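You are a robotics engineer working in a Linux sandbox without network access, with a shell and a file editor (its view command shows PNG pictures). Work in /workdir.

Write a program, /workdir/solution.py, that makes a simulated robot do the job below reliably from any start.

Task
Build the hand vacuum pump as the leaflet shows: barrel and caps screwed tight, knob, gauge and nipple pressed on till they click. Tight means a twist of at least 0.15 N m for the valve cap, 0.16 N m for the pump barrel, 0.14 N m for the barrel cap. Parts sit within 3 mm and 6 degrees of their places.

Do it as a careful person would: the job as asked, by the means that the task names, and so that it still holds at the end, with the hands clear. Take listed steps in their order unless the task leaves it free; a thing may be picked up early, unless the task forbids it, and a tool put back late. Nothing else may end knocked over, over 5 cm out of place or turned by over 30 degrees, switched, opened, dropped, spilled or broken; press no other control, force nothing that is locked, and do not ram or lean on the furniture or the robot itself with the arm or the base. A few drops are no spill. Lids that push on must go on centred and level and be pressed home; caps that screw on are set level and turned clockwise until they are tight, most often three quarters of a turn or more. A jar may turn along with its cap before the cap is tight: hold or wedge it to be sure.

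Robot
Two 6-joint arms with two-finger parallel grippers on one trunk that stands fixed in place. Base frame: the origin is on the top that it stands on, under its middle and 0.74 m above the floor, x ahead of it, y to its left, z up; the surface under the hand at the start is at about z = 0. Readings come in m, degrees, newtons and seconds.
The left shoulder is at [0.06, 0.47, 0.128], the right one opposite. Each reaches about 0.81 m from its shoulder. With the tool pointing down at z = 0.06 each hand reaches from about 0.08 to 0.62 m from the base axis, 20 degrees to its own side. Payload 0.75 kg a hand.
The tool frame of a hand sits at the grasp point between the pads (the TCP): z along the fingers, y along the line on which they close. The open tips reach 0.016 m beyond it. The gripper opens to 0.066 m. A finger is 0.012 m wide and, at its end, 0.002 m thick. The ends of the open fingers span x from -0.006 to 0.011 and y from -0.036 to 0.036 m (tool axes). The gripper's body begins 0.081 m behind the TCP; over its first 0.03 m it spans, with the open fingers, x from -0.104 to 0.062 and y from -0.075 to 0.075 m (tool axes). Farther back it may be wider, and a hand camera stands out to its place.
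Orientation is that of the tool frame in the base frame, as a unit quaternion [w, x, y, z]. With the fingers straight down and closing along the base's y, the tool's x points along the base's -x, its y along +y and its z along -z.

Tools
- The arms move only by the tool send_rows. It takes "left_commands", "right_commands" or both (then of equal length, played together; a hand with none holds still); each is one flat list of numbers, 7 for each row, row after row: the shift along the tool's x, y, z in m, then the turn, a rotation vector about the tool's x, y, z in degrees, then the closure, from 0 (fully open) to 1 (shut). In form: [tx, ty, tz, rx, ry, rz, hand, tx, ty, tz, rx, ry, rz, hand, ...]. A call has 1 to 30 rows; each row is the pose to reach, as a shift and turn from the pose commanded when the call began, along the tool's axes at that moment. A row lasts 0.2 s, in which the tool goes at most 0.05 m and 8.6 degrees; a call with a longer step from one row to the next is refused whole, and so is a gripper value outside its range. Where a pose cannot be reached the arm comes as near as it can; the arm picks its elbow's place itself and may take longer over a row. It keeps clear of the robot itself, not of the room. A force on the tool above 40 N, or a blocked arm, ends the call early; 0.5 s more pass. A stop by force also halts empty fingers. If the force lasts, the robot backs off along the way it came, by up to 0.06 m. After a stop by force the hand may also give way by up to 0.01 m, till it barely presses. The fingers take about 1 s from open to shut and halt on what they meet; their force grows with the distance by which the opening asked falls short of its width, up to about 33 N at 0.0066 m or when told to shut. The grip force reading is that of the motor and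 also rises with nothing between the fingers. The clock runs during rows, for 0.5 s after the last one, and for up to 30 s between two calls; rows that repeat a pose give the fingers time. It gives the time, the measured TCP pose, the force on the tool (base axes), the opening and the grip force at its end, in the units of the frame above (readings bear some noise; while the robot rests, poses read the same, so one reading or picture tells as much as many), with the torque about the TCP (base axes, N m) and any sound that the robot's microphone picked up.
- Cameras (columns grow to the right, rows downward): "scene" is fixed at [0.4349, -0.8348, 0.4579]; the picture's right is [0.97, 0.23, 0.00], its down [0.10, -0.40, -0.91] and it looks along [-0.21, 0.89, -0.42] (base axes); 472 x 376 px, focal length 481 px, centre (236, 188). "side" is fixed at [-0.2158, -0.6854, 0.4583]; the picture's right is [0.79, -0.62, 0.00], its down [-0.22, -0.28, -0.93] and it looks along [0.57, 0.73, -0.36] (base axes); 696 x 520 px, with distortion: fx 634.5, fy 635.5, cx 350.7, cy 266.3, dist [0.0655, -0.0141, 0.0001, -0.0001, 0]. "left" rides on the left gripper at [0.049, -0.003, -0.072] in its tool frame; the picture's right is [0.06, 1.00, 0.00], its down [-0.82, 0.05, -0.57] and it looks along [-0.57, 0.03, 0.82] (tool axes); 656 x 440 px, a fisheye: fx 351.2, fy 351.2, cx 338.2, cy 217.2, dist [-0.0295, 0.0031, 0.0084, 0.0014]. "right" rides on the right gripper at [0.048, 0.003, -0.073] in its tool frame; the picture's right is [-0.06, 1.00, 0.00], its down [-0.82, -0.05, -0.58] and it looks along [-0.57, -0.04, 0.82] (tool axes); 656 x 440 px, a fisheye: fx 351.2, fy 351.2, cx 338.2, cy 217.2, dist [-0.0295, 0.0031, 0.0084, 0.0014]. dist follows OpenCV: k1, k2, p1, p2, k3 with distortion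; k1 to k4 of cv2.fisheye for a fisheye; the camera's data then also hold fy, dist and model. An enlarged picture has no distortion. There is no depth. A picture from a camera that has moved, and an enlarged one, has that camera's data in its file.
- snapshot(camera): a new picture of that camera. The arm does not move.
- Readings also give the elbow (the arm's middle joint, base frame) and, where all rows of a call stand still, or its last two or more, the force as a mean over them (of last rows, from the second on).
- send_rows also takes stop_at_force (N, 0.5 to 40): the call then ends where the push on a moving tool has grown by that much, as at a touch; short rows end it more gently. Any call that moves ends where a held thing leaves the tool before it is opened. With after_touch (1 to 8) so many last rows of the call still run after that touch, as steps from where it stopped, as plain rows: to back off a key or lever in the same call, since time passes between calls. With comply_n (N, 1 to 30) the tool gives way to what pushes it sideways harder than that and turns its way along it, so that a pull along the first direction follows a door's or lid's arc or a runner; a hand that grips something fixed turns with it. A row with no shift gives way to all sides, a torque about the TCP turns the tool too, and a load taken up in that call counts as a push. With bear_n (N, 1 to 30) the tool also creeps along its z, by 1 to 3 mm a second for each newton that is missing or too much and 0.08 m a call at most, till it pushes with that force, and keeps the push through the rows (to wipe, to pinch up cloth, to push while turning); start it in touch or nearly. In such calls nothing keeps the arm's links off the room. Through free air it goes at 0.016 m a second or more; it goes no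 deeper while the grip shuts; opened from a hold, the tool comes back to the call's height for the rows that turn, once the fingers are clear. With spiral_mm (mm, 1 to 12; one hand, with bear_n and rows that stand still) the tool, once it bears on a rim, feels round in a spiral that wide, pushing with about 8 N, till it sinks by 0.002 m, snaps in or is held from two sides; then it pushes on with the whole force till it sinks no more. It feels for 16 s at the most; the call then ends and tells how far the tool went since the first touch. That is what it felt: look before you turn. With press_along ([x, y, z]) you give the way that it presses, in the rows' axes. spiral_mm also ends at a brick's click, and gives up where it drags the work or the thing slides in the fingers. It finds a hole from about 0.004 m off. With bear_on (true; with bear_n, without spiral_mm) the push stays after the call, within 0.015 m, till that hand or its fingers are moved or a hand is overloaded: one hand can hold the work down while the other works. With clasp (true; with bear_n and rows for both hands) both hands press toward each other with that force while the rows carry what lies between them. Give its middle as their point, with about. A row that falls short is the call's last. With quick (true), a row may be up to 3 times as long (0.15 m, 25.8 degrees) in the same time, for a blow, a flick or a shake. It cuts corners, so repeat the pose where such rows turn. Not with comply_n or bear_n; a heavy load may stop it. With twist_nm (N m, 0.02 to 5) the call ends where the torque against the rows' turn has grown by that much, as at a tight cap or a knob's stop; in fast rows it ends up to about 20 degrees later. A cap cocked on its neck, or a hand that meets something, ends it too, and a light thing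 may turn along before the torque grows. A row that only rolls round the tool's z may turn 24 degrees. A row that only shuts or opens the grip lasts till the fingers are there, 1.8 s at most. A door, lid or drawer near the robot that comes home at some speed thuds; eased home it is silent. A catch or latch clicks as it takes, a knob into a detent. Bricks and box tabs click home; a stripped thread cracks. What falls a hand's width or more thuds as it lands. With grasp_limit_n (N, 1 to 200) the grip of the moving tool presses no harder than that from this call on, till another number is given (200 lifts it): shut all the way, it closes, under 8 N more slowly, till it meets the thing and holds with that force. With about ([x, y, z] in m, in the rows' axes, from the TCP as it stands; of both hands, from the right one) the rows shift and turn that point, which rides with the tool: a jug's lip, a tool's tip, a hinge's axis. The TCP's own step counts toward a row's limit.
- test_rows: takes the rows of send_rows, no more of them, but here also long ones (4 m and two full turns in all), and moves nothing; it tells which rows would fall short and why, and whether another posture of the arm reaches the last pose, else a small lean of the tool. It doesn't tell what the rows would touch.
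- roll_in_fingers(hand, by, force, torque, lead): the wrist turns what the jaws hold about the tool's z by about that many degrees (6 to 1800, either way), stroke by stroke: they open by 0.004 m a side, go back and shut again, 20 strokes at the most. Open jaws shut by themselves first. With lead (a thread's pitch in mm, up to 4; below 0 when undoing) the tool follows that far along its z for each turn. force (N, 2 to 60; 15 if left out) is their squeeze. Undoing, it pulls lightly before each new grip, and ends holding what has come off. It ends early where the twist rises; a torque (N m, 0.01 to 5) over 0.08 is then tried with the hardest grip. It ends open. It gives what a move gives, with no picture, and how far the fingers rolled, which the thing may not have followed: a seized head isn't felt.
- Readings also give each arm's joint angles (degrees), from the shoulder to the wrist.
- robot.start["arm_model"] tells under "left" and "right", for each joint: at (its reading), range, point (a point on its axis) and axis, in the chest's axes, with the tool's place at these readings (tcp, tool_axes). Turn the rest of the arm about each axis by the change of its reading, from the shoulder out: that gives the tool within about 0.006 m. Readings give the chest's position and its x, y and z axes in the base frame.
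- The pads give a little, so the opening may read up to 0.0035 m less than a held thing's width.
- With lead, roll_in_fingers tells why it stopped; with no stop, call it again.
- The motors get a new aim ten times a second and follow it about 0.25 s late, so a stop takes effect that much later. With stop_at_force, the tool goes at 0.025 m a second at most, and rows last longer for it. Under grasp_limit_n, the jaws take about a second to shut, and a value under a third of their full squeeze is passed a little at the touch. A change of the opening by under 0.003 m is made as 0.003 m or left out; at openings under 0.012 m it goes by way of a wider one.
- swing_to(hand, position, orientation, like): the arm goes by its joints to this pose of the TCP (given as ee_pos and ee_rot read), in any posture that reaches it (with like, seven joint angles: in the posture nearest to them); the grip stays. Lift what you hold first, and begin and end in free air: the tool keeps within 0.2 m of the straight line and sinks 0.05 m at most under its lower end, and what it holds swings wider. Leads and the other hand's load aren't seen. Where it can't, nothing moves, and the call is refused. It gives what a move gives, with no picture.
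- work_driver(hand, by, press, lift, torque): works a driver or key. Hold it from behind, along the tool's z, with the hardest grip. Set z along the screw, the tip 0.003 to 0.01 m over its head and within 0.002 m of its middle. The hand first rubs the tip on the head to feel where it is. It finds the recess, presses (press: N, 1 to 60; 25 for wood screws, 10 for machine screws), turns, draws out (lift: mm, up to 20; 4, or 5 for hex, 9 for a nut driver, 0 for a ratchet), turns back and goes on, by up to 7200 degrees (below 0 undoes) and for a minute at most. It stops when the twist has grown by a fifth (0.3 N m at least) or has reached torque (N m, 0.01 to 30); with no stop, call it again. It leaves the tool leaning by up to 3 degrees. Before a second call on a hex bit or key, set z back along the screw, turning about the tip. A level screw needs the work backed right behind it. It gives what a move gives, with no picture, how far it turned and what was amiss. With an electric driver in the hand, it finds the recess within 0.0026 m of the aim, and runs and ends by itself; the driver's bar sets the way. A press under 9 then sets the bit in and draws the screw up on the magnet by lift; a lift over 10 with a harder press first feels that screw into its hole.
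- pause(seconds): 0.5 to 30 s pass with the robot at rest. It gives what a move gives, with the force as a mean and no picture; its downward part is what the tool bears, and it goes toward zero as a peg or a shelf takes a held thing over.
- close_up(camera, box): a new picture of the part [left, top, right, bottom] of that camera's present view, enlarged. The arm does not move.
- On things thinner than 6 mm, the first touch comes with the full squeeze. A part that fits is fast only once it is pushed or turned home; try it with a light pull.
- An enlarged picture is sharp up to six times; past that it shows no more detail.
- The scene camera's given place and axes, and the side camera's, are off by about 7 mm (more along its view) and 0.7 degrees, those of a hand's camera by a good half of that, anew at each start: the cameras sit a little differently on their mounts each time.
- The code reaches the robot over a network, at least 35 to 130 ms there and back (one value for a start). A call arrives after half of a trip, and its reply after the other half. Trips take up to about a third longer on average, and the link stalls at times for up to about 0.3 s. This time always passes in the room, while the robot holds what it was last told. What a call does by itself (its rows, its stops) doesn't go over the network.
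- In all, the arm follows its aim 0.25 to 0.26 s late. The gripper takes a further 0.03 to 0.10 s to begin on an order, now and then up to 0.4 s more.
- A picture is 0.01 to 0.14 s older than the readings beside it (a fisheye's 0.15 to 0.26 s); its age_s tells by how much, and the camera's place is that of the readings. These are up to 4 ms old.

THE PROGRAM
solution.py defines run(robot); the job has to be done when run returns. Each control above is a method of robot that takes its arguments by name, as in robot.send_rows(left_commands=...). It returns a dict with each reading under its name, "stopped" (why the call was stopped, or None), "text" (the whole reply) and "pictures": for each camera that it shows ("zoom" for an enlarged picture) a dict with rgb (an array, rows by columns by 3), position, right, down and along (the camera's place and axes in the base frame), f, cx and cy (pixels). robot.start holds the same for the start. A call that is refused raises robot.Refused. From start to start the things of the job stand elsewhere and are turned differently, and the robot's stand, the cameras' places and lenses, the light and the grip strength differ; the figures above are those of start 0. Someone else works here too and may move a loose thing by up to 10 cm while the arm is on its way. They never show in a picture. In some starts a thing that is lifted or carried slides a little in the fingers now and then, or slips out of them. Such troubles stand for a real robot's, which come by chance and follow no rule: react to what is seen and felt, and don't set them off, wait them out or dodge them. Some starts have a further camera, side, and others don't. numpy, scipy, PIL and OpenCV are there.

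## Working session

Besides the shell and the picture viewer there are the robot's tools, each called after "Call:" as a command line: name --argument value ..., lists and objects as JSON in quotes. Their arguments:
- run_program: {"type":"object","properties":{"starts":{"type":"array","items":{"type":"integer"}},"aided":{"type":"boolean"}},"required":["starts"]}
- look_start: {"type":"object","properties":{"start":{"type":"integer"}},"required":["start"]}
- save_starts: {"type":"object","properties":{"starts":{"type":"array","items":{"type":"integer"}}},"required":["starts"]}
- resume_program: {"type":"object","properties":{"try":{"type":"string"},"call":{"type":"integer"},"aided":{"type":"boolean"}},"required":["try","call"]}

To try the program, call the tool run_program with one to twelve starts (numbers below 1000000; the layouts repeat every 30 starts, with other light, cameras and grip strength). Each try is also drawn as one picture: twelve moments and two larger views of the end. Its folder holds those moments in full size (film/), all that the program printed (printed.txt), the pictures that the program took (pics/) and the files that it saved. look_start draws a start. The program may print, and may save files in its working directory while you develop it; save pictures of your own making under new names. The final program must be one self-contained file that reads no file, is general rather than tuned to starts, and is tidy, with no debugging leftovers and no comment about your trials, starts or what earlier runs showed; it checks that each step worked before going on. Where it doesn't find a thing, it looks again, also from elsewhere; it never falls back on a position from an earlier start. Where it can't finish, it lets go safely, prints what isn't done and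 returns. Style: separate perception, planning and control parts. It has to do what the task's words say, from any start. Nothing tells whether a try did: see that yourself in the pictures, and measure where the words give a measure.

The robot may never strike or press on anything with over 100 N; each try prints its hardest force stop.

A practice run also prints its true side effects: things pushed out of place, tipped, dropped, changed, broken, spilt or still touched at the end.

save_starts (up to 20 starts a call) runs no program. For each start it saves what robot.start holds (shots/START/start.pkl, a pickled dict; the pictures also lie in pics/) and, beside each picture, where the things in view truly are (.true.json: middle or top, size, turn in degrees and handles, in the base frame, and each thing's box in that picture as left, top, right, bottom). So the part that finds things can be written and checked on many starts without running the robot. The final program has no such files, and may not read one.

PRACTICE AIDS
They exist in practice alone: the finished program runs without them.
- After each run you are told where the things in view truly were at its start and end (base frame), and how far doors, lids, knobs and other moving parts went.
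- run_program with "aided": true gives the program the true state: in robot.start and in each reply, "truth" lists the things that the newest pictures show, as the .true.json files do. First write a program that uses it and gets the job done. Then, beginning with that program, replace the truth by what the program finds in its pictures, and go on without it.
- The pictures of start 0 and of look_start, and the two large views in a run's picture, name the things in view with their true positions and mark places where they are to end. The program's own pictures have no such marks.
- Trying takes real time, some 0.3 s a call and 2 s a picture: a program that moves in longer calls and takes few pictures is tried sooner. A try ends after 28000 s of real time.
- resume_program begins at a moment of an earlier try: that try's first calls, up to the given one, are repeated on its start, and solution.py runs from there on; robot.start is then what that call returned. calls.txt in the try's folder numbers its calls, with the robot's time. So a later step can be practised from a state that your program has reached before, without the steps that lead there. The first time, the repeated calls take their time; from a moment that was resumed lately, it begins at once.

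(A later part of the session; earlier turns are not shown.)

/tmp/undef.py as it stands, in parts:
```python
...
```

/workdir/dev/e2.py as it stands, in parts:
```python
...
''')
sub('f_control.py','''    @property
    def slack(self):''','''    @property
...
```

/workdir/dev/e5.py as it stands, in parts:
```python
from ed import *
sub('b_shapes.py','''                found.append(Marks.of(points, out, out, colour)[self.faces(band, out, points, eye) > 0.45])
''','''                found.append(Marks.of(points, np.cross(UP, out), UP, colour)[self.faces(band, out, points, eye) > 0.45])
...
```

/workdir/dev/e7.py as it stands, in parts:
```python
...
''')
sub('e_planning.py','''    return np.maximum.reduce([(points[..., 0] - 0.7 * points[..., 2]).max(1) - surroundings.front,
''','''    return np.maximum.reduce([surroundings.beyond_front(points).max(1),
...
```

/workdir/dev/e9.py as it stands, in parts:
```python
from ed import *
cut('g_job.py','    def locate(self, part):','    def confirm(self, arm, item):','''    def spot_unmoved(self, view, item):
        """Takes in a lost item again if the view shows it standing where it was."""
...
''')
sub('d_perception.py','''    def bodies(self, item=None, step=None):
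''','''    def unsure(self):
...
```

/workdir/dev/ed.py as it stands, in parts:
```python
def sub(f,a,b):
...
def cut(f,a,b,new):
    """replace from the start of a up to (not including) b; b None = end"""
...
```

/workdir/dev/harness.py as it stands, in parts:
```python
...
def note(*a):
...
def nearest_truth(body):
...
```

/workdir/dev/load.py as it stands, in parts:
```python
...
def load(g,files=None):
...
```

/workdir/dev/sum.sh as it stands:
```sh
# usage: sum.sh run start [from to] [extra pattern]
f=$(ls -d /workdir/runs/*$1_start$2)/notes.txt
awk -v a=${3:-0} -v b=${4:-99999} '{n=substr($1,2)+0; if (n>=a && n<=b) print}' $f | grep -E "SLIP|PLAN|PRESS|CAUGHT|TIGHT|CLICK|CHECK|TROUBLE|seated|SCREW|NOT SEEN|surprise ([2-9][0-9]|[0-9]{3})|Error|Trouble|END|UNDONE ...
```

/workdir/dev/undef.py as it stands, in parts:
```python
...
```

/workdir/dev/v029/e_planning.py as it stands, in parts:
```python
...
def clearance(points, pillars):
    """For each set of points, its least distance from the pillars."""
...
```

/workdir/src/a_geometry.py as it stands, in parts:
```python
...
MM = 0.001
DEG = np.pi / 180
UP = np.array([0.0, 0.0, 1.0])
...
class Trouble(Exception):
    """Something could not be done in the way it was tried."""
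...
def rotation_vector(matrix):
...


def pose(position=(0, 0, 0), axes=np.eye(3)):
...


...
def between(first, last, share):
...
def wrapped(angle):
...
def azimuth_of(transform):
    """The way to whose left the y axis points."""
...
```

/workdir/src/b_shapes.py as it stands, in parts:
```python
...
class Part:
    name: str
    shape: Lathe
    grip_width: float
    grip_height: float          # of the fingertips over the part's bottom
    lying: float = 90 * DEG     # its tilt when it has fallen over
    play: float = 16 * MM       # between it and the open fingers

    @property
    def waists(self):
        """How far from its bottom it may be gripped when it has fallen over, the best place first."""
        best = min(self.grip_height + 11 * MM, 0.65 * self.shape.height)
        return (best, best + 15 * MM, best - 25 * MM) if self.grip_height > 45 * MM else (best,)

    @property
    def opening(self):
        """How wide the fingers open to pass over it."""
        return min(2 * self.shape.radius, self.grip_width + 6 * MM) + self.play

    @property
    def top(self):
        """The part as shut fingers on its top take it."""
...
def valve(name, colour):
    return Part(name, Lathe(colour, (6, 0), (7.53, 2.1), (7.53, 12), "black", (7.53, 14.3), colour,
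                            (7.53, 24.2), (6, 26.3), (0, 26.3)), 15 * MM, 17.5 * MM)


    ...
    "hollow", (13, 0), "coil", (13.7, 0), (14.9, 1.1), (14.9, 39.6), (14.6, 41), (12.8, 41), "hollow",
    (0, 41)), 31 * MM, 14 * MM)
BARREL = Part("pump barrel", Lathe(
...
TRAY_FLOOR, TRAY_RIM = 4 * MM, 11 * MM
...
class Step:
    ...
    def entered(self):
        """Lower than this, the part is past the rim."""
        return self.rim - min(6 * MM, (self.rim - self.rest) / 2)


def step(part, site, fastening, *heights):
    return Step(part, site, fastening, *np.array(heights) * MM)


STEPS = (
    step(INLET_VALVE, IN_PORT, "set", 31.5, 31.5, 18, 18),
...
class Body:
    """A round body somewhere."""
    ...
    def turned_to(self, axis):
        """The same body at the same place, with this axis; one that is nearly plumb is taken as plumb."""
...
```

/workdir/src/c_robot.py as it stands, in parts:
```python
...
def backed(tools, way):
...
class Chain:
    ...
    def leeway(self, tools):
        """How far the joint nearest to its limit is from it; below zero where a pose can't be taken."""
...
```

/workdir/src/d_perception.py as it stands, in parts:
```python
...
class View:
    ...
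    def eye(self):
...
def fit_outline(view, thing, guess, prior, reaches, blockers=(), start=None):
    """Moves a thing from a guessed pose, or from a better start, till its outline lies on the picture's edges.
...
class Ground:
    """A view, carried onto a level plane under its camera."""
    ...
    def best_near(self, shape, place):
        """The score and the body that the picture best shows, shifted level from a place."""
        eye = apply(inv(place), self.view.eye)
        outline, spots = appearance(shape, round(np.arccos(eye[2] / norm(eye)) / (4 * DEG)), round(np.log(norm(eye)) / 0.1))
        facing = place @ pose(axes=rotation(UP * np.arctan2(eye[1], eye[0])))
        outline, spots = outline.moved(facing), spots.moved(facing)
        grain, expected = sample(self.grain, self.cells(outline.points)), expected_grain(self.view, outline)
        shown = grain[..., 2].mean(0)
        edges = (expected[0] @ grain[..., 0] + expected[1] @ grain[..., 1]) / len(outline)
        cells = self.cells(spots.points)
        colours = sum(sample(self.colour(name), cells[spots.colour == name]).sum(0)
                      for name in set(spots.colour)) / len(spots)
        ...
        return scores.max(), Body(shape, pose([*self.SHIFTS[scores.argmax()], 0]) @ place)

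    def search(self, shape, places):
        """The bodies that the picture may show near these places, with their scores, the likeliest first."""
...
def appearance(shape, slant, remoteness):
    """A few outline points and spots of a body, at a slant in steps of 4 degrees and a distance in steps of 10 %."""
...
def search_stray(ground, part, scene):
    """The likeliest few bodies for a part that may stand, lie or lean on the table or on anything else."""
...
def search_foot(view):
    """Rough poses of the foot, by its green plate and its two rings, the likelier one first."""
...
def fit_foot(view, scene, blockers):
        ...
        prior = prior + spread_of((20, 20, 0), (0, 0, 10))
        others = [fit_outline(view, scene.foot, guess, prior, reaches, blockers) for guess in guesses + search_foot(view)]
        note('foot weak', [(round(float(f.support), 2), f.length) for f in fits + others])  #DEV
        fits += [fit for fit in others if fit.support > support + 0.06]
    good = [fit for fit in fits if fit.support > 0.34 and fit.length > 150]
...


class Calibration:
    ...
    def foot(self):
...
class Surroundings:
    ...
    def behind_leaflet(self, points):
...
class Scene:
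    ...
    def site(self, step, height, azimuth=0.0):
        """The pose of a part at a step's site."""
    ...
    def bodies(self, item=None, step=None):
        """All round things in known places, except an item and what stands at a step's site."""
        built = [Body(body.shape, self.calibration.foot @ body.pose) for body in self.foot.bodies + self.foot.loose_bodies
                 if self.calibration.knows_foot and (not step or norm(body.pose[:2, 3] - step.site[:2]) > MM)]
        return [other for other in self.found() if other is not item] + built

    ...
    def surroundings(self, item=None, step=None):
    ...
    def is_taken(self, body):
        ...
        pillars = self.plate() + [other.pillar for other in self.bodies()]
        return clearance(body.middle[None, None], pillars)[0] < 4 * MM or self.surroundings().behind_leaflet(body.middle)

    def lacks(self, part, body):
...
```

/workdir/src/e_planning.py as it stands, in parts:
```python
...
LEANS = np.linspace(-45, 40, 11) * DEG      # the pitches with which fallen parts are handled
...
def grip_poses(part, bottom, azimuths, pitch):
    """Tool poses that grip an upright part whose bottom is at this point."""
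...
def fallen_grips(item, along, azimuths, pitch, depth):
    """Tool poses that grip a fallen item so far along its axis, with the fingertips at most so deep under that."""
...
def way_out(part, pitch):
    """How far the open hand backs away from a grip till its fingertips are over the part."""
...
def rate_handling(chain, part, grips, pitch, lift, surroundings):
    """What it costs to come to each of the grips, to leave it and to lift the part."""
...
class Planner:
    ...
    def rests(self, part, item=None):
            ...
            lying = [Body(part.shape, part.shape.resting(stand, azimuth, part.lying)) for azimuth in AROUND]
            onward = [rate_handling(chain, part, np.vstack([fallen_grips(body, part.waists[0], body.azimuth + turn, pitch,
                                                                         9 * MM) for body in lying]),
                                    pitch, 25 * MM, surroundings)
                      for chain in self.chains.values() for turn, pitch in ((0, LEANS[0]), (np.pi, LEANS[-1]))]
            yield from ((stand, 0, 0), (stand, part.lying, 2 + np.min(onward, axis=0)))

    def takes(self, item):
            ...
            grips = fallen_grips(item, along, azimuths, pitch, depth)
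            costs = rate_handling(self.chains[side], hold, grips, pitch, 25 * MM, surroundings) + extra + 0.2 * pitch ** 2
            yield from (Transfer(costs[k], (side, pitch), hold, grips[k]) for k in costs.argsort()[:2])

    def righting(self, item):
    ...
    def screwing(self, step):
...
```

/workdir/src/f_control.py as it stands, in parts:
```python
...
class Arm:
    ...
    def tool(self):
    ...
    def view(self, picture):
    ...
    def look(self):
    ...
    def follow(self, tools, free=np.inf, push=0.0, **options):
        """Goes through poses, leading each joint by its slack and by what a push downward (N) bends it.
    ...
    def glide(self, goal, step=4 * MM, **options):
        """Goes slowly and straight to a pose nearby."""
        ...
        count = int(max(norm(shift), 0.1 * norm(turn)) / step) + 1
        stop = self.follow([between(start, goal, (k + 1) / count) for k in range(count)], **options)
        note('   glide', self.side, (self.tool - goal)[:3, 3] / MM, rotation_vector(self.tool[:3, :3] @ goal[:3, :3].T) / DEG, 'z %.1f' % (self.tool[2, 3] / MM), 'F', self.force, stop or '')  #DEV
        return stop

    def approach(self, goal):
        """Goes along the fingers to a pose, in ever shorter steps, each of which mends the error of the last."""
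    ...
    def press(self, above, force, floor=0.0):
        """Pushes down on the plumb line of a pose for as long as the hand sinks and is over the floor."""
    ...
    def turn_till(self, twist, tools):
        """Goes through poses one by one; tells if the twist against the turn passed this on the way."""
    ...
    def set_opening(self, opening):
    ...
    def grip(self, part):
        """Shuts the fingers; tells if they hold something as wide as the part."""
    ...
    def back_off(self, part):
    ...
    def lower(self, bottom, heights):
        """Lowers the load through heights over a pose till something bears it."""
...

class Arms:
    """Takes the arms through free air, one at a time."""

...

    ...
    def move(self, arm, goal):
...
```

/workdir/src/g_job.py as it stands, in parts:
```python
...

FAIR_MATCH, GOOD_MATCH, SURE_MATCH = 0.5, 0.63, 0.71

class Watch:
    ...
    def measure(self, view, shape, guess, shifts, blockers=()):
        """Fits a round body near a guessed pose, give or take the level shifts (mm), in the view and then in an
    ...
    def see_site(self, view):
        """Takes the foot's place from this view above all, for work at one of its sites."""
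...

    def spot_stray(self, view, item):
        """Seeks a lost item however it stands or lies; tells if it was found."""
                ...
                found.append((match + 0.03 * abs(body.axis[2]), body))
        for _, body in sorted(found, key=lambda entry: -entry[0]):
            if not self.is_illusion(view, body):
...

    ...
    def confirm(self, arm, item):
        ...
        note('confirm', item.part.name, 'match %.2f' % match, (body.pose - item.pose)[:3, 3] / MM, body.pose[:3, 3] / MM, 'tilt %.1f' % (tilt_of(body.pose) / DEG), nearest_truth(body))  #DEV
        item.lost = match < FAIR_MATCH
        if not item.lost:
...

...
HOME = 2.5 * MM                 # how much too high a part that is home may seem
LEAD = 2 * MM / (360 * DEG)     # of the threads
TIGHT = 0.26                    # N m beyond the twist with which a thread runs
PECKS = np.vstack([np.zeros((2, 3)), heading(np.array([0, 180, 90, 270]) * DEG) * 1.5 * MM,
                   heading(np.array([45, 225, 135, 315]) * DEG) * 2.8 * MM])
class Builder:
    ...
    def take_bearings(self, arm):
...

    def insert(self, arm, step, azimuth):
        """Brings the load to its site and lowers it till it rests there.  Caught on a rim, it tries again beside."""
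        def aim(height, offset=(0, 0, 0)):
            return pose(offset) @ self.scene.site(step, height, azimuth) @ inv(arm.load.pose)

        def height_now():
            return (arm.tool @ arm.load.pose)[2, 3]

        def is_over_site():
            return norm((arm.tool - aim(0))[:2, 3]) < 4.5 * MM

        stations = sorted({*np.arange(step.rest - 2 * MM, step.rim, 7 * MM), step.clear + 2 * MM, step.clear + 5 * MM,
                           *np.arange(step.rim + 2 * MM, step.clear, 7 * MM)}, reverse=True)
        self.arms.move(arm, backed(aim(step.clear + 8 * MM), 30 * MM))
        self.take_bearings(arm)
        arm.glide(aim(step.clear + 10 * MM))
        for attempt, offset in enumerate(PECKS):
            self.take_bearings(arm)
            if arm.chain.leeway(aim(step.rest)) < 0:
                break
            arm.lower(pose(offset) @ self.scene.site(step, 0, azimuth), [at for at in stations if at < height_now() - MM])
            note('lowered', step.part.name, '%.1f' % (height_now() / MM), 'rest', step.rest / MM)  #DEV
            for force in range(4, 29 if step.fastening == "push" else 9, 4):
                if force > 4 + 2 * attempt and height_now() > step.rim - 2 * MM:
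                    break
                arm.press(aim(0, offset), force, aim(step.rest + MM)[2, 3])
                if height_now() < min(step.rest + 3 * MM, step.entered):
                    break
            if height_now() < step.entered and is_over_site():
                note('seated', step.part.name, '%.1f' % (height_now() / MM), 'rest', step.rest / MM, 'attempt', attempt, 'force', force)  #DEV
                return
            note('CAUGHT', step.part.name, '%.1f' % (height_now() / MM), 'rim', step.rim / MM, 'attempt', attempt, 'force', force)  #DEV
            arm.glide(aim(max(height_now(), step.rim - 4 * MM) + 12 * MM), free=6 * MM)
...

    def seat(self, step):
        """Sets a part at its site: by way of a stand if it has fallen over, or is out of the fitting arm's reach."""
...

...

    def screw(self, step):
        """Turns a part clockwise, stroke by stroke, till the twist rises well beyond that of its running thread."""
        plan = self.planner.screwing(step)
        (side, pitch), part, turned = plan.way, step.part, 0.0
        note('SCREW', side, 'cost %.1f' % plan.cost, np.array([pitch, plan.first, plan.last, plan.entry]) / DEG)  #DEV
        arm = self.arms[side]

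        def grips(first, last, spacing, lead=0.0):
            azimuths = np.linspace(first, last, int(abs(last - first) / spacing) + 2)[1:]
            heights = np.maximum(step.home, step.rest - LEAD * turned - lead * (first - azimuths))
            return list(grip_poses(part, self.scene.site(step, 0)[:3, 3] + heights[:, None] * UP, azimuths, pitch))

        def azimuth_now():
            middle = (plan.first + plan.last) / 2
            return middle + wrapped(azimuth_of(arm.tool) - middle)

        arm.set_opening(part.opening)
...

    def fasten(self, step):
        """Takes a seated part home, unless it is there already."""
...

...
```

```bash
cd /workdir; W=190 sh dev/sum.sh 38 168 590 1100 'TROUBLE|PLAN|confirm piston spring|stray piston spring.*TRUE piston spring|SLIP|illusion|CHECK piston spring|in hand piston spring' | sed -n 1,60p; cat dev/w1.py
```

```text
[593] confirm piston spring match 0.48 [1.53 2.13 -3.01] [220.06 -142.06 12.95] tilt 90.6 TRUE piston spring [1.00 3.00 -3.00] z -1 tilt 90
[593] TROUBLE the piston spring wasn't where it had been
[627] stray piston spring match 0.60 212 [218.89 -172.18 20.83] [0.02 0.94 -0.35] TRUE piston spring [3.00 -7.00 5.00] z -1 tilt 90
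[627] stray piston spring match 0.53 209 [218.92 -171.95 20.86] [-0.02 -0.94 0.34] TRUE piston spring [3.00 -7.00 5.00] z -1 tilt 90
[640] stray piston spring match 0.76 210 [219.67 -159.45 20.80] [0.13 0.98 0.12] TRUE piston spring [4.00 6.00 5.00] z -1 tilt 90
[640] stray piston spring match 0.79 210 [219.35 -160.26 19.43] [-0.13 -0.98 -0.12] TRUE piston spring [3.00 5.00 3.00] z -1 tilt 90
[646] PLAN piston spring right cost 2.0 pitch -2 take 83 release [278.71 -301.63 18.89] tilt 90
[652] confirm piston spring match 0.52 [-3.16 -1.96 -7.16] [218.82 -142.04 14.81] tilt 96.8 TRUE piston spring [1.00 3.00 -4.00] z -1 tilt 90
[656] confirm piston spring match 0.50 [0.25 -1.52 -0.21] [218.96 -145.25 19.30] tilt 96.9 TRUE piston spring [1.00 -0.00 1.00] z -1 tilt 90
[656] TROUBLE the piston spring wasn't where it had been
[681] stray piston spring match 0.52 211 [218.80 -167.23 20.52] [-0.12 -0.99 0.00] TRUE piston spring [3.00 -2.00 5.00] z -1 tilt 90
[688] stray piston spring match 0.62 212 [219.11 -172.09 20.33] [0.03 0.94 -0.35] TRUE piston spring [3.00 -7.00 4.00] z -1 tilt 90
[688] stray piston spring match 0.54 210 [218.92 -170.96 19.41] [-0.04 -0.94 0.34] TRUE piston spring [3.00 -6.00 3.00] z -1 tilt 90
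[707] stray piston spring match 0.82 213 [219.68 -160.60 20.67] [-0.11 -0.99 -0.01] TRUE piston spring [4.00 4.00 5.00] z -1 tilt 90
[707] stray piston spring match 0.67 211 [220.08 -158.80 22.87] [0.11 0.99 0.01] TRUE piston spring [4.00 6.00 7.00] z -1 tilt 90
[713] PLAN piston spring right cost 2.0 pitch -2 take 84 release [278.71 -301.63 19.31] tilt 91
[719] confirm piston spring match 0.52 [-3.19 -3.64 -4.33] [218.69 -143.86 16.56] tilt 90.6 TRUE piston spring [1.00 1.00 0.00] z -1 tilt 90
[723] confirm piston spring match 0.53 [1.34 0.80 -2.19] [220.02 -143.06 14.36] tilt 90.7 TRUE piston spring [1.00 2.00 -2.00] z -1 tilt 90
[733] in hand piston spring match 0.75 [-2.04 0.36 -2.75] [0.52 -0.12]
[747] stray piston spring match 0.58 210 [273.61 -276.58 18.46] [0.33 -0.94 -0.05] TRUE piston spring [3.00 0.00 -2.00] z 2 tilt 90
[760] stray piston spring match 0.82 209 [273.74 -278.19 21.46] [0.30 -0.95 -0.00] TRUE piston spring [3.00 -1.00 1.00] z 2 tilt 90
[760] stray piston spring match 0.82 212 [273.79 -280.40 22.72] [-0.29 0.96 -0.01] TRUE piston spring [3.00 -3.00 3.00] z 2 tilt 90
[764] stray piston spring match 0.54 210 [274.06 -276.82 18.66] [-0.34 -0.01 0.94] TRUE piston spring [3.00 0.00 -1.00] z 2 tilt 90
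[764] stray piston spring match 0.55 211 [273.71 -276.44 18.79] [0.34 0.02 -0.94] TRUE piston spring [3.00 1.00 -1.00] z 2 tilt 90
[766] PLAN piston spring right cost 0.4 pitch 40 take -73 release [271.76 -280.24 5.32] tilt 6
[772] confirm piston spring match 0.90 [-0.65 6.26 -1.72] [279.12 -293.75 21.20] tilt 90.1 TRUE piston spring [2.00 3.00 1.00] z 2 tilt 90
[776] confirm piston spring match 0.88 [2.10 -4.23 -2.34] [281.22 -297.98 18.86] tilt 90.3 TRUE piston spring [4.00 -1.00 -1.00] z 2 tilt 90
[788] in hand piston spring match 0.96 [-0.30 0.84 -1.22] [0.39 -0.37]
[796] PLAN piston spring right cost 0.1 pitch 0 take 41 give 29
[801] confirm piston spring match 0.83 [2.28 1.54 -1.68] [274.94 -281.31 -0.72] tilt 0.2 TRUE piston spring [4.00 2.00 -5.00] z 4 tilt 180
[805] confirm piston spring match 0.86 [0.12 1.51 -4.70] [274.84 -280.06 -4.70] tilt 0.2 TRUE piston spring [4.00 3.00 -9.00] z 4 tilt 180
[815] in hand piston spring match 0.87 [0.91 0.32 0.82] [0.25 0.31]
[819] in hand piston spring match 0.88 [-0.22 0.10 -0.03] [0.18 0.20]
[824] seated piston spring 30.7 rest 34.0 attempt 0 force 4
[830] CHECK piston spring match 1.01 [-0.22 -0.22 1.93] tilt 0.1 TRUE piston spring [-0.00 0.00 1.00] z 34 tilt 180
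[830] PLAN pump barrel right cost 0.0 pitch 0 take 13 give 69
[863] seated pump barrel 22.6 rest 24.0 attempt 0 force 4
[869] CHECK pump barrel match 0.85 [0.03 0.45 -0.87] tilt 0.6 TRUE pump barrel [0.00 0.00 -1.00] z 24 tilt 0
[869] SCREW right cost 0.6 [0.00 208.88 -91.12 58.88]
[898] TIGHT pump barrel turned 1087 twist 0.43 running 0.15
[904] CHECK pump barrel match 0.84 [0.40 0.85 -0.69] tilt 0.6 TRUE pump barrel [1.00 0.00 -1.00] z 18 tilt 0
[904] PLAN piston right cost 0.0 pitch 0 take 26 give 39
[921] SLIP piston 10 [0.331, -0.1013, 0.2186]
[921] TROUBLE the piston slipped out of the fingers
[932] PLAN piston right cost 2.1 pitch 15 take -75 release [283.50 -316.38 23.02] tilt 101
[969] PLAN piston right cost 1.8 pitch 40 take -63 release [344.52 142.42 8.56] tilt 16
[1009] PLAN piston left cost 0.7 pitch 15 take -48 give -65
[1031] foot left support 0.66 n 498 miss [-0.21 0.34 -1.13] [0.09 0.79 0.21] surprise 20 19
[1046] seated piston 75.9 rest 76.0 attempt 0 force 12
[1052] CHECK piston match 0.76 [0.39 0.03 0.31] tilt 0.0 TRUE piston [1.00 1.00 0.00] z 76 tilt 1
[1052] PLAN barrel cap right cost 0.0 pitch 0 take 17 give 39
[1084] seated barrel cap 101.3 rest 102.3 attempt 0 force 4
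[1090] CHECK barrel cap match 0.80 [0.42 0.26 -0.87] tilt 0.1 TRUE barrel cap [1.00 0.00 -1.00] z 102 tilt 0
[1090] SCREW right cost 0.6 [0.00 208.89 -91.11 58.89]
from an import *
d=rundir(sys.argv[1],sys.argv[2])[0]; L,T=read(d); calls=[int(a) for a in sys.argv[3:]]; ims=[]
for kind,i,k in T:
    if kind=='examine' and i in calls:
        v=mkview(d,k['view']); part=[s.part for s in STEPS if abs(s.part.shape.radius-k['radius'])<1e-6 and abs(s.part.shape.height-k['height'])<1e-6][0]
        im=bgr(v,0.8); b=Body(part.shape,k['pose']); m=b.outline(v.eye); m=m[v.shows(m.points)]
        for p in v.pixels(m.points): cv2.circle(im,tuple(np.round(p).astype(int).tolist()),2,(0,255,0),-1)
        im=cv2.resize(im,(330,330),interpolation=cv2.INTER_AREA); ims.append(label(im,'%d %.2f %.2f'%(i,*k['match'])))
        print(i,k['match'],(k['pose']-k['guess'])[:3,3]/MM,'tilt',tilt_of(k['pose'])/DEG, 'eye', apply(inv(k['pose']),v.eye)/MM)
sheet(ims,min(4,len(ims)))
for i in calls:
    for t in L[i][2].get('truth',[]) or []:
        if t['name']==part.name: print(i,t)
```

```bash
cd /workdir; cat runs/03[3-8]_start*/printed.txt | grep -a "confirm" | python3 -c "
import sys,re,collections
rows=[]
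for l in sys.stdin:
    m=re.search(r'confirm (.*?) match ([\d.-]+) .*TRUE (.*?) \[(.*?)\]',l)
    if not m: continue
    d=[float(x) for x in m.group(4).split()]
    ok=m.group(1)==m.group(3) and max(map(abs,d))<13
    rows.append((float(m.group(2)),ok,m.group(1)))
print(len(rows))
print('true lowest',sorted((r[0],r[2]) for r in rows if r[1])[:25])
print('false highest',sorted(((r[0],r[2]) for r in rows if not r[1]),reverse=True)[:25])
"; ls runs | tail -3; ls runs/038_start168 | head
```

```text
0
true lowest []
false highest []
038_start167
038_start168
038_start169
calls.txt
film
film.png
log.pkl
notes.txt
pics
printed.txt
solution.py
```

```bash
cd /workdir; cat runs/03[3-8]_start*/notes.txt | grep -a "confirm" | python3 -c "
import sys,re,collections
rows=[]
for l in sys.stdin:
    m=re.search(r'confirm (.*?) match ([\d.-]+) .*TRUE (.*?) \[(.*?)\]',l)
    if not m: continue
    d=[float(x) for x in m.group(4).split()]
    ok=m.group(1)==m.group(3) and max(map(abs,d))<13
    rows.append((float(m.group(2)),ok,m.group(1)))
print(len(rows))
print('true lowest',sorted((r[0],r[2]) for r in rows if r[1])[:25])
print('false highest',sorted(((r[0],r[2]) for r in rows if not r[1]),reverse=True)[:40])
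"
```

```text
1191
true lowest [(0.48, 'piston spring'), (0.5, 'piston spring'), (0.51, 'piston spring'), (0.52, 'piston spring'), (0.52, 'piston spring'), (0.53, 'piston spring'), (0.55, 'piston spring'), (0.59, 'valve cap'), (0.6, 'piston spring'), (0.6, 'piston spring'), (0.63, 'air filter'), (0.64, 'piston spring'), (0.67, 'air filter'), (0.67, 'air filter'), (0.68, 'air filter'), (0.68, 'air filter'), (0.69, 'air filter'), (0.69, 'air filter'), (0.69, 'air filter'), (0.69, 'piston spring'), (0.7, 'air filter'), (0.7, 'air filter'), (0.71, 'air filter'), (0.71, 'piston spring'), (0.72, 'air filter')]
false highest [(0.9, 'inlet valve'), (0.9, 'inlet valve'), (0.87, 'inlet valve'), (0.79, 'piston spring'), (0.61, 'inlet valve'), (0.6, 'inlet valve'), (0.58, 'valve cap'), (0.58, 'inlet valve'), (0.54, 'inlet valve'), (0.51, 'piston spring'), (0.51, 'inlet valve'), (0.41, 'inlet valve'), (0.27, 'pump barrel'), (0.25, 'inlet valve'), (0.18, 'inlet valve'), (0.14, 'pump barrel'), (0.13, 'piston spring'), (0.12, 'pump barrel'), (0.01, 'valve cap'), (-0.0, 'valve cap'), (0.0, 'outlet valve'), (0.0, 'outlet valve'), (0.0, 'outlet valve'), (0.0, 'inlet valve'), (0.0, 'inlet valve'), (0.0, 'inlet valve'), (0.0, 'inlet valve'), (0.0, 'hose nipple')]
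```

```bash
cd /workdir/dev; cat harness.py | head -80; cat > /tmp/e1.py <<'EOF'
from ed import *
# reversible parts
sub('b_shapes.py','''    play: float = 16 * MM       # between it and the open fingers
''','''    reversible: bool = False    # both its ends are alike
    play: float = 16 * MM       # between it and the open fingers
''')
sub('b_shapes.py','''(0, 26.3)), 15 * MM, 17.5 * MM)''','''(0, 26.3)), 15 * MM, 17.5 * MM, reversible=True)''')
sub('b_shapes.py','''(0, 41)), 31 * MM, 14 * MM)''','''(0, 41)), 31 * MM, 14 * MM, reversible=True)''')
sub('b_shapes.py','''        return self.rim - min(6 * MM, (self.rim - self.rest) / 2)
''','''        return self.rim - min(6 * MM, (self.rim - self.rest) / 2)

    @property
    def descent(self):
        """The heights at which the part halts on its way down."""
        return sorted({self.clear + 5 * MM, self.clear + 2 * MM, *np.arange(self.rim + 2 * MM, self.clear, 7 * MM),
                       *np.arange(self.rest - 2 * MM, self.rim, 7 * MM)}, reverse=True)
''')
cut('g_job.py','''    def spot_stray(self, view, item):''','''        for _, body in sorted(found, key=lambda entry: -entry[0]):''','''    def measure_stray(self, view, item, rough):
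        """Measures a roughly found item either way round.  The end that explains more of the outline is the right
        one, since a mouth that faces the camera adds to it.  Of two like ends, the former top stays the top."""
        def merit(body, match):
            return (match + 0.02 * body.axis[2]) * len(body.outline(view.eye)) ** 0.5

        former = UP if item.pose is None else UP + item.axis
        axes = sorted((rough.axis, -rough.axis), key=lambda axis: -axis @ former)
        ends = [self.measure(view, item.shape, rough.turned_to(axis).pose, (6, 6, 5), self.scene.bodies())
                for axis in (axes[:1] if item.part.reversible else axes)]
        for body, match in ends: note('stray', item.part.name, 'match %.2f' % match, len(body.outline(view.eye)), body.middle / MM, body.axis, nearest_truth(body)) if match > FAIR_MATCH else 0  #DEV
        return max(ends, key=lambda end: merit(*end))

    def spot_stray(self, view, item):
        """Seeks a lost item however it stands or lies; tells if it was found."""
        measured = [self.measure_stray(view, item, rough)
                    for rough in search_stray(Ground(view, TRAY_FLOOR, MM), item.part, self.scene)]
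        found = [(match + 0.03 * abs(body.axis[2]), body) for body, match in measured if match > GOOD_MATCH]
''')
sub('g_job.py','''FAIR_MATCH, GOOD_MATCH, SURE_MATCH = 0.5, 0.63, 0.71''','''FAINT_MATCH, FAIR_MATCH, GOOD_MATCH, SURE_MATCH = 0.44, 0.5, 0.63, 0.71''')
sub('g_job.py','''        item.lost = match < FAIR_MATCH''','''        item.lost = match < FAINT_MATCH''')
# screwing
sub('g_job.py','''LEAD = 2 * MM / (360 * DEG)     # of the threads
TIGHT = 0.26                    # N m beyond the twist with which a thread runs
''','')
cut('g_job.py','''    def screw(self, step):''','''    def fasten(self, step):''','''    def screw(self, step):
        plan = self.planner.screwing(step)
        note('SCREW', plan.way[0], 'cost %.1f' % plan.cost, np.array([plan.way[1], plan.first, plan.last, plan.entry]) / DEG)  #DEV
        arm = self.arms[plan.way[0]]
        thread = Thread(arm, step, plan, self.scene)
        arm.set_opening(step.part.opening)
        self.arms.move(arm, backed(thread.entry, way_out(step.part, plan.way[1]) + 25 * MM))
        self.watch.see_site(arm.look())
        arm.approach(thread.entry)
        tight = thread.screw_down()
        if tight: note('TIGHT', step.part.name, 'turned %.0f twist %.2f running %.2f' % (thread.turned / DEG, thread.last_twist, np.median(thread.running_twists)))  #DEV
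        arm.back_off(step.part)
        if not tight:
            raise Trouble(f"the {step.part.name} didn't get tight")

''')
sub('f_control.py','''class Arms:
''','''class Thread:
    """Screws a part down, stroke by stroke, till the twist rises well beyond that with which its thread runs."""
    LEAD = 2 * MM / (360 * DEG)
    TIGHT, LEAST_TIGHT = 0.26, 0.2      # N m; the demand eases each time that the fingers can't meet it
    MOST_TURNED, MOST_STALLS = 6.5 * 360 * DEG, 6

    def __init__(self, arm, step, plan, scene):
        self.arm, self.step, self.plan, self.scene = arm, step, plan, scene
        self.turned, self.stalls, self.running_twists = 0.0, 0, [0.14]
        self.open_spacing, self.shut_spacing = np.array((20, 10) if plan.way[1] == 0 else (8, 8)) * DEG

    @property
    def azimuth(self):
        middle = (self.plan.first + self.plan.last) / 2
        return middle + wrapped(azimuth_of(self.arm.tool) - middle)

    @property
    def entry(self):
        return self.grips(self.plan.entry)[0]

    def grips(self, azimuths, further=0.0):
        """Grips on the part from these azimuths, once it has been turned so much further."""
        heights = np.maximum(self.step.home, self.step.rest - self.LEAD * (self.turned + further))
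        bottoms = self.scene.site(self.step, 0)[:3, 3] + np.reshape(heights, (-1, 1)) * UP
        return list(grip_poses(self.step.part, bottoms, azimuths, self.plan.way[1]))

    def arc_to(self, last, spacing, sinking=False):
        first = self.azimuth
        azimuths = np.linspace(first, last, int(abs(last - first) / spacing) + 2)[1:]
        return self.grips(azimuths, first - azimuths if sinking else 0.0)

    def stroke(self):
        """Turns the gripped part clockwise as far as the wrist goes; tells if it got tight."""
        first = self.azimuth
        stop = self.arm.follow(self.arc_to(self.plan.last, self.shut_spacing, sinking=True), free=0, twist_nm=0.12)
        self.turned += first - self.azimuth
        note('  stroke', '%.0f' % (self.turned / DEG), 'twist %.2f' % self.arm.twist, 'w %.1f' % (self.arm.opening / MM), (self.arm.tool - self.grips(self.azimuth)[0])[:3, 3] / MM, stop)  #DEV
        if not stop:
            self.running_twists.append(self.arm.twist)
            return False
        twist = np.median(self.running_twists) + max(self.TIGHT - 0.02 * self.stalls, self.LEAST_TIGHT)
        self.stalls += 1
        return self.arm.turn_till(twist, self.arc_to(max(self.plan.last - 4 * DEG, self.azimuth - 27 * DEG), 3 * DEG))

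    def screw_down(self):
        """Begins and ends with open fingers at the entry; tells if the part got tight."""
        gripped, tight = True, False
        while gripped and not tight and self.turned < self.MOST_TURNED and self.stalls < self.MOST_STALLS:
            self.arm.follow(self.arc_to(self.plan.first, self.open_spacing))
            gripped = self.arm.grip(self.step.part)
            tight = gripped and self.stroke()
            self.last_twist = self.arm.twist  #DEV
            self.arm.set_opening(self.step.part.opening)
        self.arm.follow(self.arc_to(self.plan.entry, self.open_spacing))
        return tight


class Arms:
''')
sub('f_control.py','''    @property
    def room_to_slide(self):''','''    @property
    def load_height(self):
        return (self.tool @ self.load.pose)[2, 3]

    @property
    def room_to_slide(self):''')
cut('g_job.py','''    def insert(self, arm, step, azimuth):''','''    def seat(self, step):''','''    def insert(self, arm, step, azimuth):
        """Brings the load to its site and lowers it till it rests there.  Caught on a rim, it tries again beside."""
        def aim(height, offset=(0, 0, 0)):
            return pose(offset) @ self.scene.site(step, height, azimuth) @ inv(arm.load.pose)

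        def bear_down(offset, most_on_rim):
            for force in range(4, 29 if step.fastening == "push" else 9, 4):
                if force > most_on_rim and arm.load_height > step.rim - 2 * MM:
                    return
                arm.press(aim(0, offset), force, aim(step.rest + MM)[2, 3])
                if arm.load_height < min(step.rest + 3 * MM, step.entered):
                    return

        self.arms.move(arm, backed(aim(step.clear + 8 * MM), 30 * MM))
        self.take_bearings(arm)
        arm.glide(aim(step.clear + 10 * MM))
        for attempt, offset in enumerate(PECKS):
            self.take_bearings(arm)
            if arm.chain.leeway(aim(step.rest)) < 0:
                break
            arm.lower(pose(offset) @ self.scene.site(step, 0, azimuth),
                      [height for height in step.descent if height < arm.load_height - MM])
            note('lowered', step.part.name, '%.1f' % (arm.load_height / MM), 'rest', step.rest / MM)  #DEV
            bear_down(offset, 4 + 2 * attempt)
            if arm.load_height < step.entered and norm((arm.tool - aim(0))[:2, 3]) < 4.5 * MM:
                note('seated', step.part.name, '%.1f' % (arm.load_height / MM), 'rest', step.rest / MM, 'attempt', attempt)  #DEV
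                return
            note('CAUGHT', step.part.name, '%.1f' % (arm.load_height / MM), 'rim', step.rim / MM, 'attempt', attempt)  #DEV
            arm.glide(aim(max(arm.load_height, step.rim - 4 * MM) + 12 * MM), free=6 * MM)
        raise Trouble(f"the {step.part.name} didn't go into its place")

''')
# long lines
sub('d_perception.py','''        outline, spots = appearance(shape, round(np.arccos(eye[2] / norm(eye)) / (4 * DEG)), round(np.log(norm(eye)) / 0.1))
''','''        slant, remoteness = np.arccos(eye[2] / norm(eye)) / (4 * DEG), np.log(norm(eye)) / 0.1
        outline, spots = appearance(shape, round(slant), round(remoteness))
''')
sub('d_perception.py','''        others = [fit_outline(view, scene.foot, guess, prior, reaches, blockers) for guess in guesses + search_foot(view)]
''','''        others = [fit_outline(view, scene.foot, guess, prior, reaches, blockers)
                  for guess in guesses + search_foot(view)]
''')
sub('d_perception.py','''        built = [Body(body.shape, self.calibration.foot @ body.pose) for body in self.foot.bodies + self.foot.loose_bodies
''','''        built = [Body(body.shape, self.calibration.foot @ body.pose)
                 for body in self.foot.bodies + self.foot.loose_bodies
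''')
sub('d_perception.py','''        return clearance(body.middle[None, None], pillars)[0] < 4 * MM or self.surroundings().behind_leaflet(body.middle)
''','''        return (clearance(body.middle[None, None], pillars)[0] < 4 * MM
                or self.surroundings().behind_leaflet(body.middle))
''')
sub('e_planning.py','''            onward = [rate_handling(chain, part, np.vstack([fallen_grips(body, part.waists[0], body.azimuth + turn, pitch,
                                                                         9 * MM) for body in lying]),
                                    pitch, 25 * MM, surroundings)
                      for chain in self.chains.values() for turn, pitch in ((0, LEANS[0]), (np.pi, LEANS[-1]))]
''','''            onward = []
            for chain, (turn, pitch) in itertools.product(self.chains.values(), ((0, LEANS[0]), (np.pi, LEANS[-1]))):
                grips = [fallen_grips(body, part.waists[0], body.azimuth + turn, pitch, 9 * MM) for body in lying]
                onward.append(rate_handling(chain, part, np.vstack(grips), pitch, 25 * MM, surroundings))
''')
sub('e_planning.py','''            costs = rate_handling(self.chains[side], hold, grips, pitch, 25 * MM, surroundings) + extra + 0.2 * pitch ** 2
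''','''            costs = rate_handling(self.chains[side], hold, grips, pitch, 25 * MM, surroundings)
            costs += extra + 0.2 * pitch ** 2
''')
sub('f_control.py','''        stop = self.follow([between(start, goal, (k + 1) / count) for k in range(count)], **options)
        note('   glide', self.side, (self.tool - goal)[:3, 3] / MM, rotation_vector(self.tool[:3, :3] @ goal[:3, :3].T) / DEG, 'z %.1f' % (self.tool[2, 3] / MM), 'F', self.force, stop or '')  #DEV
        return stop
''','''        stop = self.follow([between(start, goal, (k + 1) / count) for k in range(count)], **options)  #DEV
        note('   glide', self.side, (self.tool - goal)[:3, 3] / MM, rotation_vector(self.tool[:3, :3] @ goal[:3, :3].T) / DEG, 'z %.1f' % (self.tool[2, 3] / MM), 'F', self.force, stop or '')  #DEV
        return stop  #DEV
        return self.follow([between(start, goal, (k + 1) / count) for k in range(count)], **options)
''')
EOF
PYTHONPATH=. python3 /tmp/e1.py; cd ..; awk 'length>120 && !/#DEV/ {print FILENAME": "FNR": "length}' src/*.py; cat dev/build.py
```

```text
# ---------------- development harness (not part of the final program) ----------------
import pickle as _pickle, time as _time, traceback as _traceback
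np.set_printoptions(precision=2, suppress=True, linewidth=220, floatmode='fixed', sign=' ')
_LOG, _TRACE, _FILE = [], [], []
def note(*a):
    if not _FILE: _FILE.append(open('notes.txt', 'w'))
    print(f'[{len(_LOG) - 1}]', *a, file=_FILE[0], flush=True)
def trace(kind, **k):
    if 'view' in k:
        v = k.pop('view'); k['view'] = {n: x for n, x in vars(v).items() if n != 'rgb'}
    _TRACE.append((kind, len(_LOG) - 1, k))
_view_init = View.__init__
def _view_init2(self, picture, *a):
    _view_init(self, picture, *a); self.call = picture.get('call', 0)
View.__init__ = _view_init2
class _Log:
    def __init__(s, robot):
        s.r = robot; s.start = robot.start; s.Refused = robot.Refused; _LOG.append(('start', {}, s.strip(robot.start)))
    def strip(s, r):
        o = {k: v for k, v in r.items() if k != 'pictures'}
        o['pictures'] = {c: {k: v for k, v in p.items() if k != 'rgb'} for c, p in r.get('pictures', {}).items()}
        return o
    def __getattr__(s, n):
        f = getattr(s.r, n)
        def g(**k):
            t = _time.time(); r = f(**k); o = s.strip(r); o['real'] = _time.time() - t; _LOG.append((n, k, o))
            for p in r.get('pictures', {}).values(): p['call'] = len(_LOG) - 1
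            extra = [l for l in r['text'].split('\n') if l and not l.startswith(('time_s', 'left_', 'right_', 'chest', 'left j', 'right j', 'stops so far'))]
            if extra and n not in ('snapshot', 'close_up'): note(n, '>>', ' | '.join(extra))
            return r
        return g
def truth(name):
    for n, k, r in _LOG[::-1]:
        if 'truth' in r and r['pictures']:
            return [(t['centre'], t.get('yaw'), t.get('tilt'), t['foot_top_z']) for t in r['truth'] if t['name'] == name]
_run = run
def run(robot):
    t = _time.time()
    try: _run(_Log(robot))
    except Exception: note(_traceback.format_exc()); print('CRASH')
    finally:
        note('END real %.0f s, cpu %.0f s, sim %s' % (_time.time() - t, _time.process_time(), [r['time_s'] for n, k, r in _LOG if 'time_s' in r][-1]))
        _pickle.dump((_LOG, _TRACE), open('log.pkl', 'wb'))
def nearest_truth(body):
    for n, k, r in _LOG[::-1]:
        if r.get('truth') and r['pictures']:
            t = min([t for t in r['truth'] if 'foot_top_z' in t] or [dict(name='-', centre=[9,9,9], foot_top_z=[0])], key=lambda t: norm(np.array(t['centre']) - body.middle))
            return 'TRUE %s %s z %.0f tilt %s' % (t['name'], ((body.middle - t['centre']) / MM).round(), t['foot_top_z'][0] / MM, t.get('tilt'))
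    return ''
import sys; sys.path.insert(0,'/workdir/dev')
import load,re
s=load.source()
if 'final' in sys.argv:
    s='\n'.join(l for l in s.split('\n') if not l.endswith('#DEV'))
else:
    s+=open('/workdir/dev/harness.py').read()
    for a in sys.argv[1:]: s+='\n'+open(a).read()
compile(s,'solution.py','exec')
open('/workdir/solution.py','w').write(s); print(len(s.split('\n')),'lines')
```

```bash
cd /workdir; python3 dev/build.py final && python3 dev/undef.py; cat dev/slip.py; python3 dev/build.py dev/slip.py
```

```text
2149 lines
undefined set()
unused ['run']
unused names ['_']
# emulates slips out of the fingers during carries, while the hand moves
SLIP_RATE, SLIP_SEED = 0.36, 1
_call, _RNG, _DONE, _KEEP = Arm.call, [], set(), []
def _call2(self, control, **k):
    if not _RNG: _RNG.append(np.random.default_rng(int(abs(sum(self.robot.start['left_ee_pos'])) * 1e4) + SLIP_SEED))
    rng, key = _RNG[0], self.side + '_commands'
    if control == 'send_rows' and self.load and id(self.load) not in _DONE:
        rows = np.array(k[key]).reshape(-1, 7)
        if len(rows) > 7 and norm(rows[-1, :3]) > 0.06:
            _DONE.add(id(self.load)); _KEEP.append(self.load)
            tag = (self.load.part.name, len(self.scene_ref.foot.bodies))
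            if tag not in _DONE and rng.random() < SLIP_RATE * (1.6 if self.load.part is BARREL else 1):
                _DONE.add(tag)
                n = min(len(rows), rng.integers(5, 9)) if rng.random() < 0.8 else rng.integers(4, len(rows) + 1)
                rows = rows[:n]; rows[-2:, 6] = np.clip(1 - (self.opening + 8 * MM) / FULL_OPENING, 0, 1)
                _call(self, control, **{key: rows.ravel().tolist()})
                reply = dict(_call(self, control, **{key: [0, 0, 0, 0, 0, 0, 1.0]}))
                note('SLIP', self.load.part.name, n, reply[self.side + '_ee_pos'])
                reply['stopped'] = 'the held thing left the tool'
                return reply
    return _call(self, control, **k)
Arm.call = _call2
_arms_init = Arms.__init__
def _arms_init2(self, robot, scene):
    _arms_init(self, robot, scene)
    for arm in self: arm.scene_ref = scene
Arms.__init__ = _arms_init2
2265 lines
```

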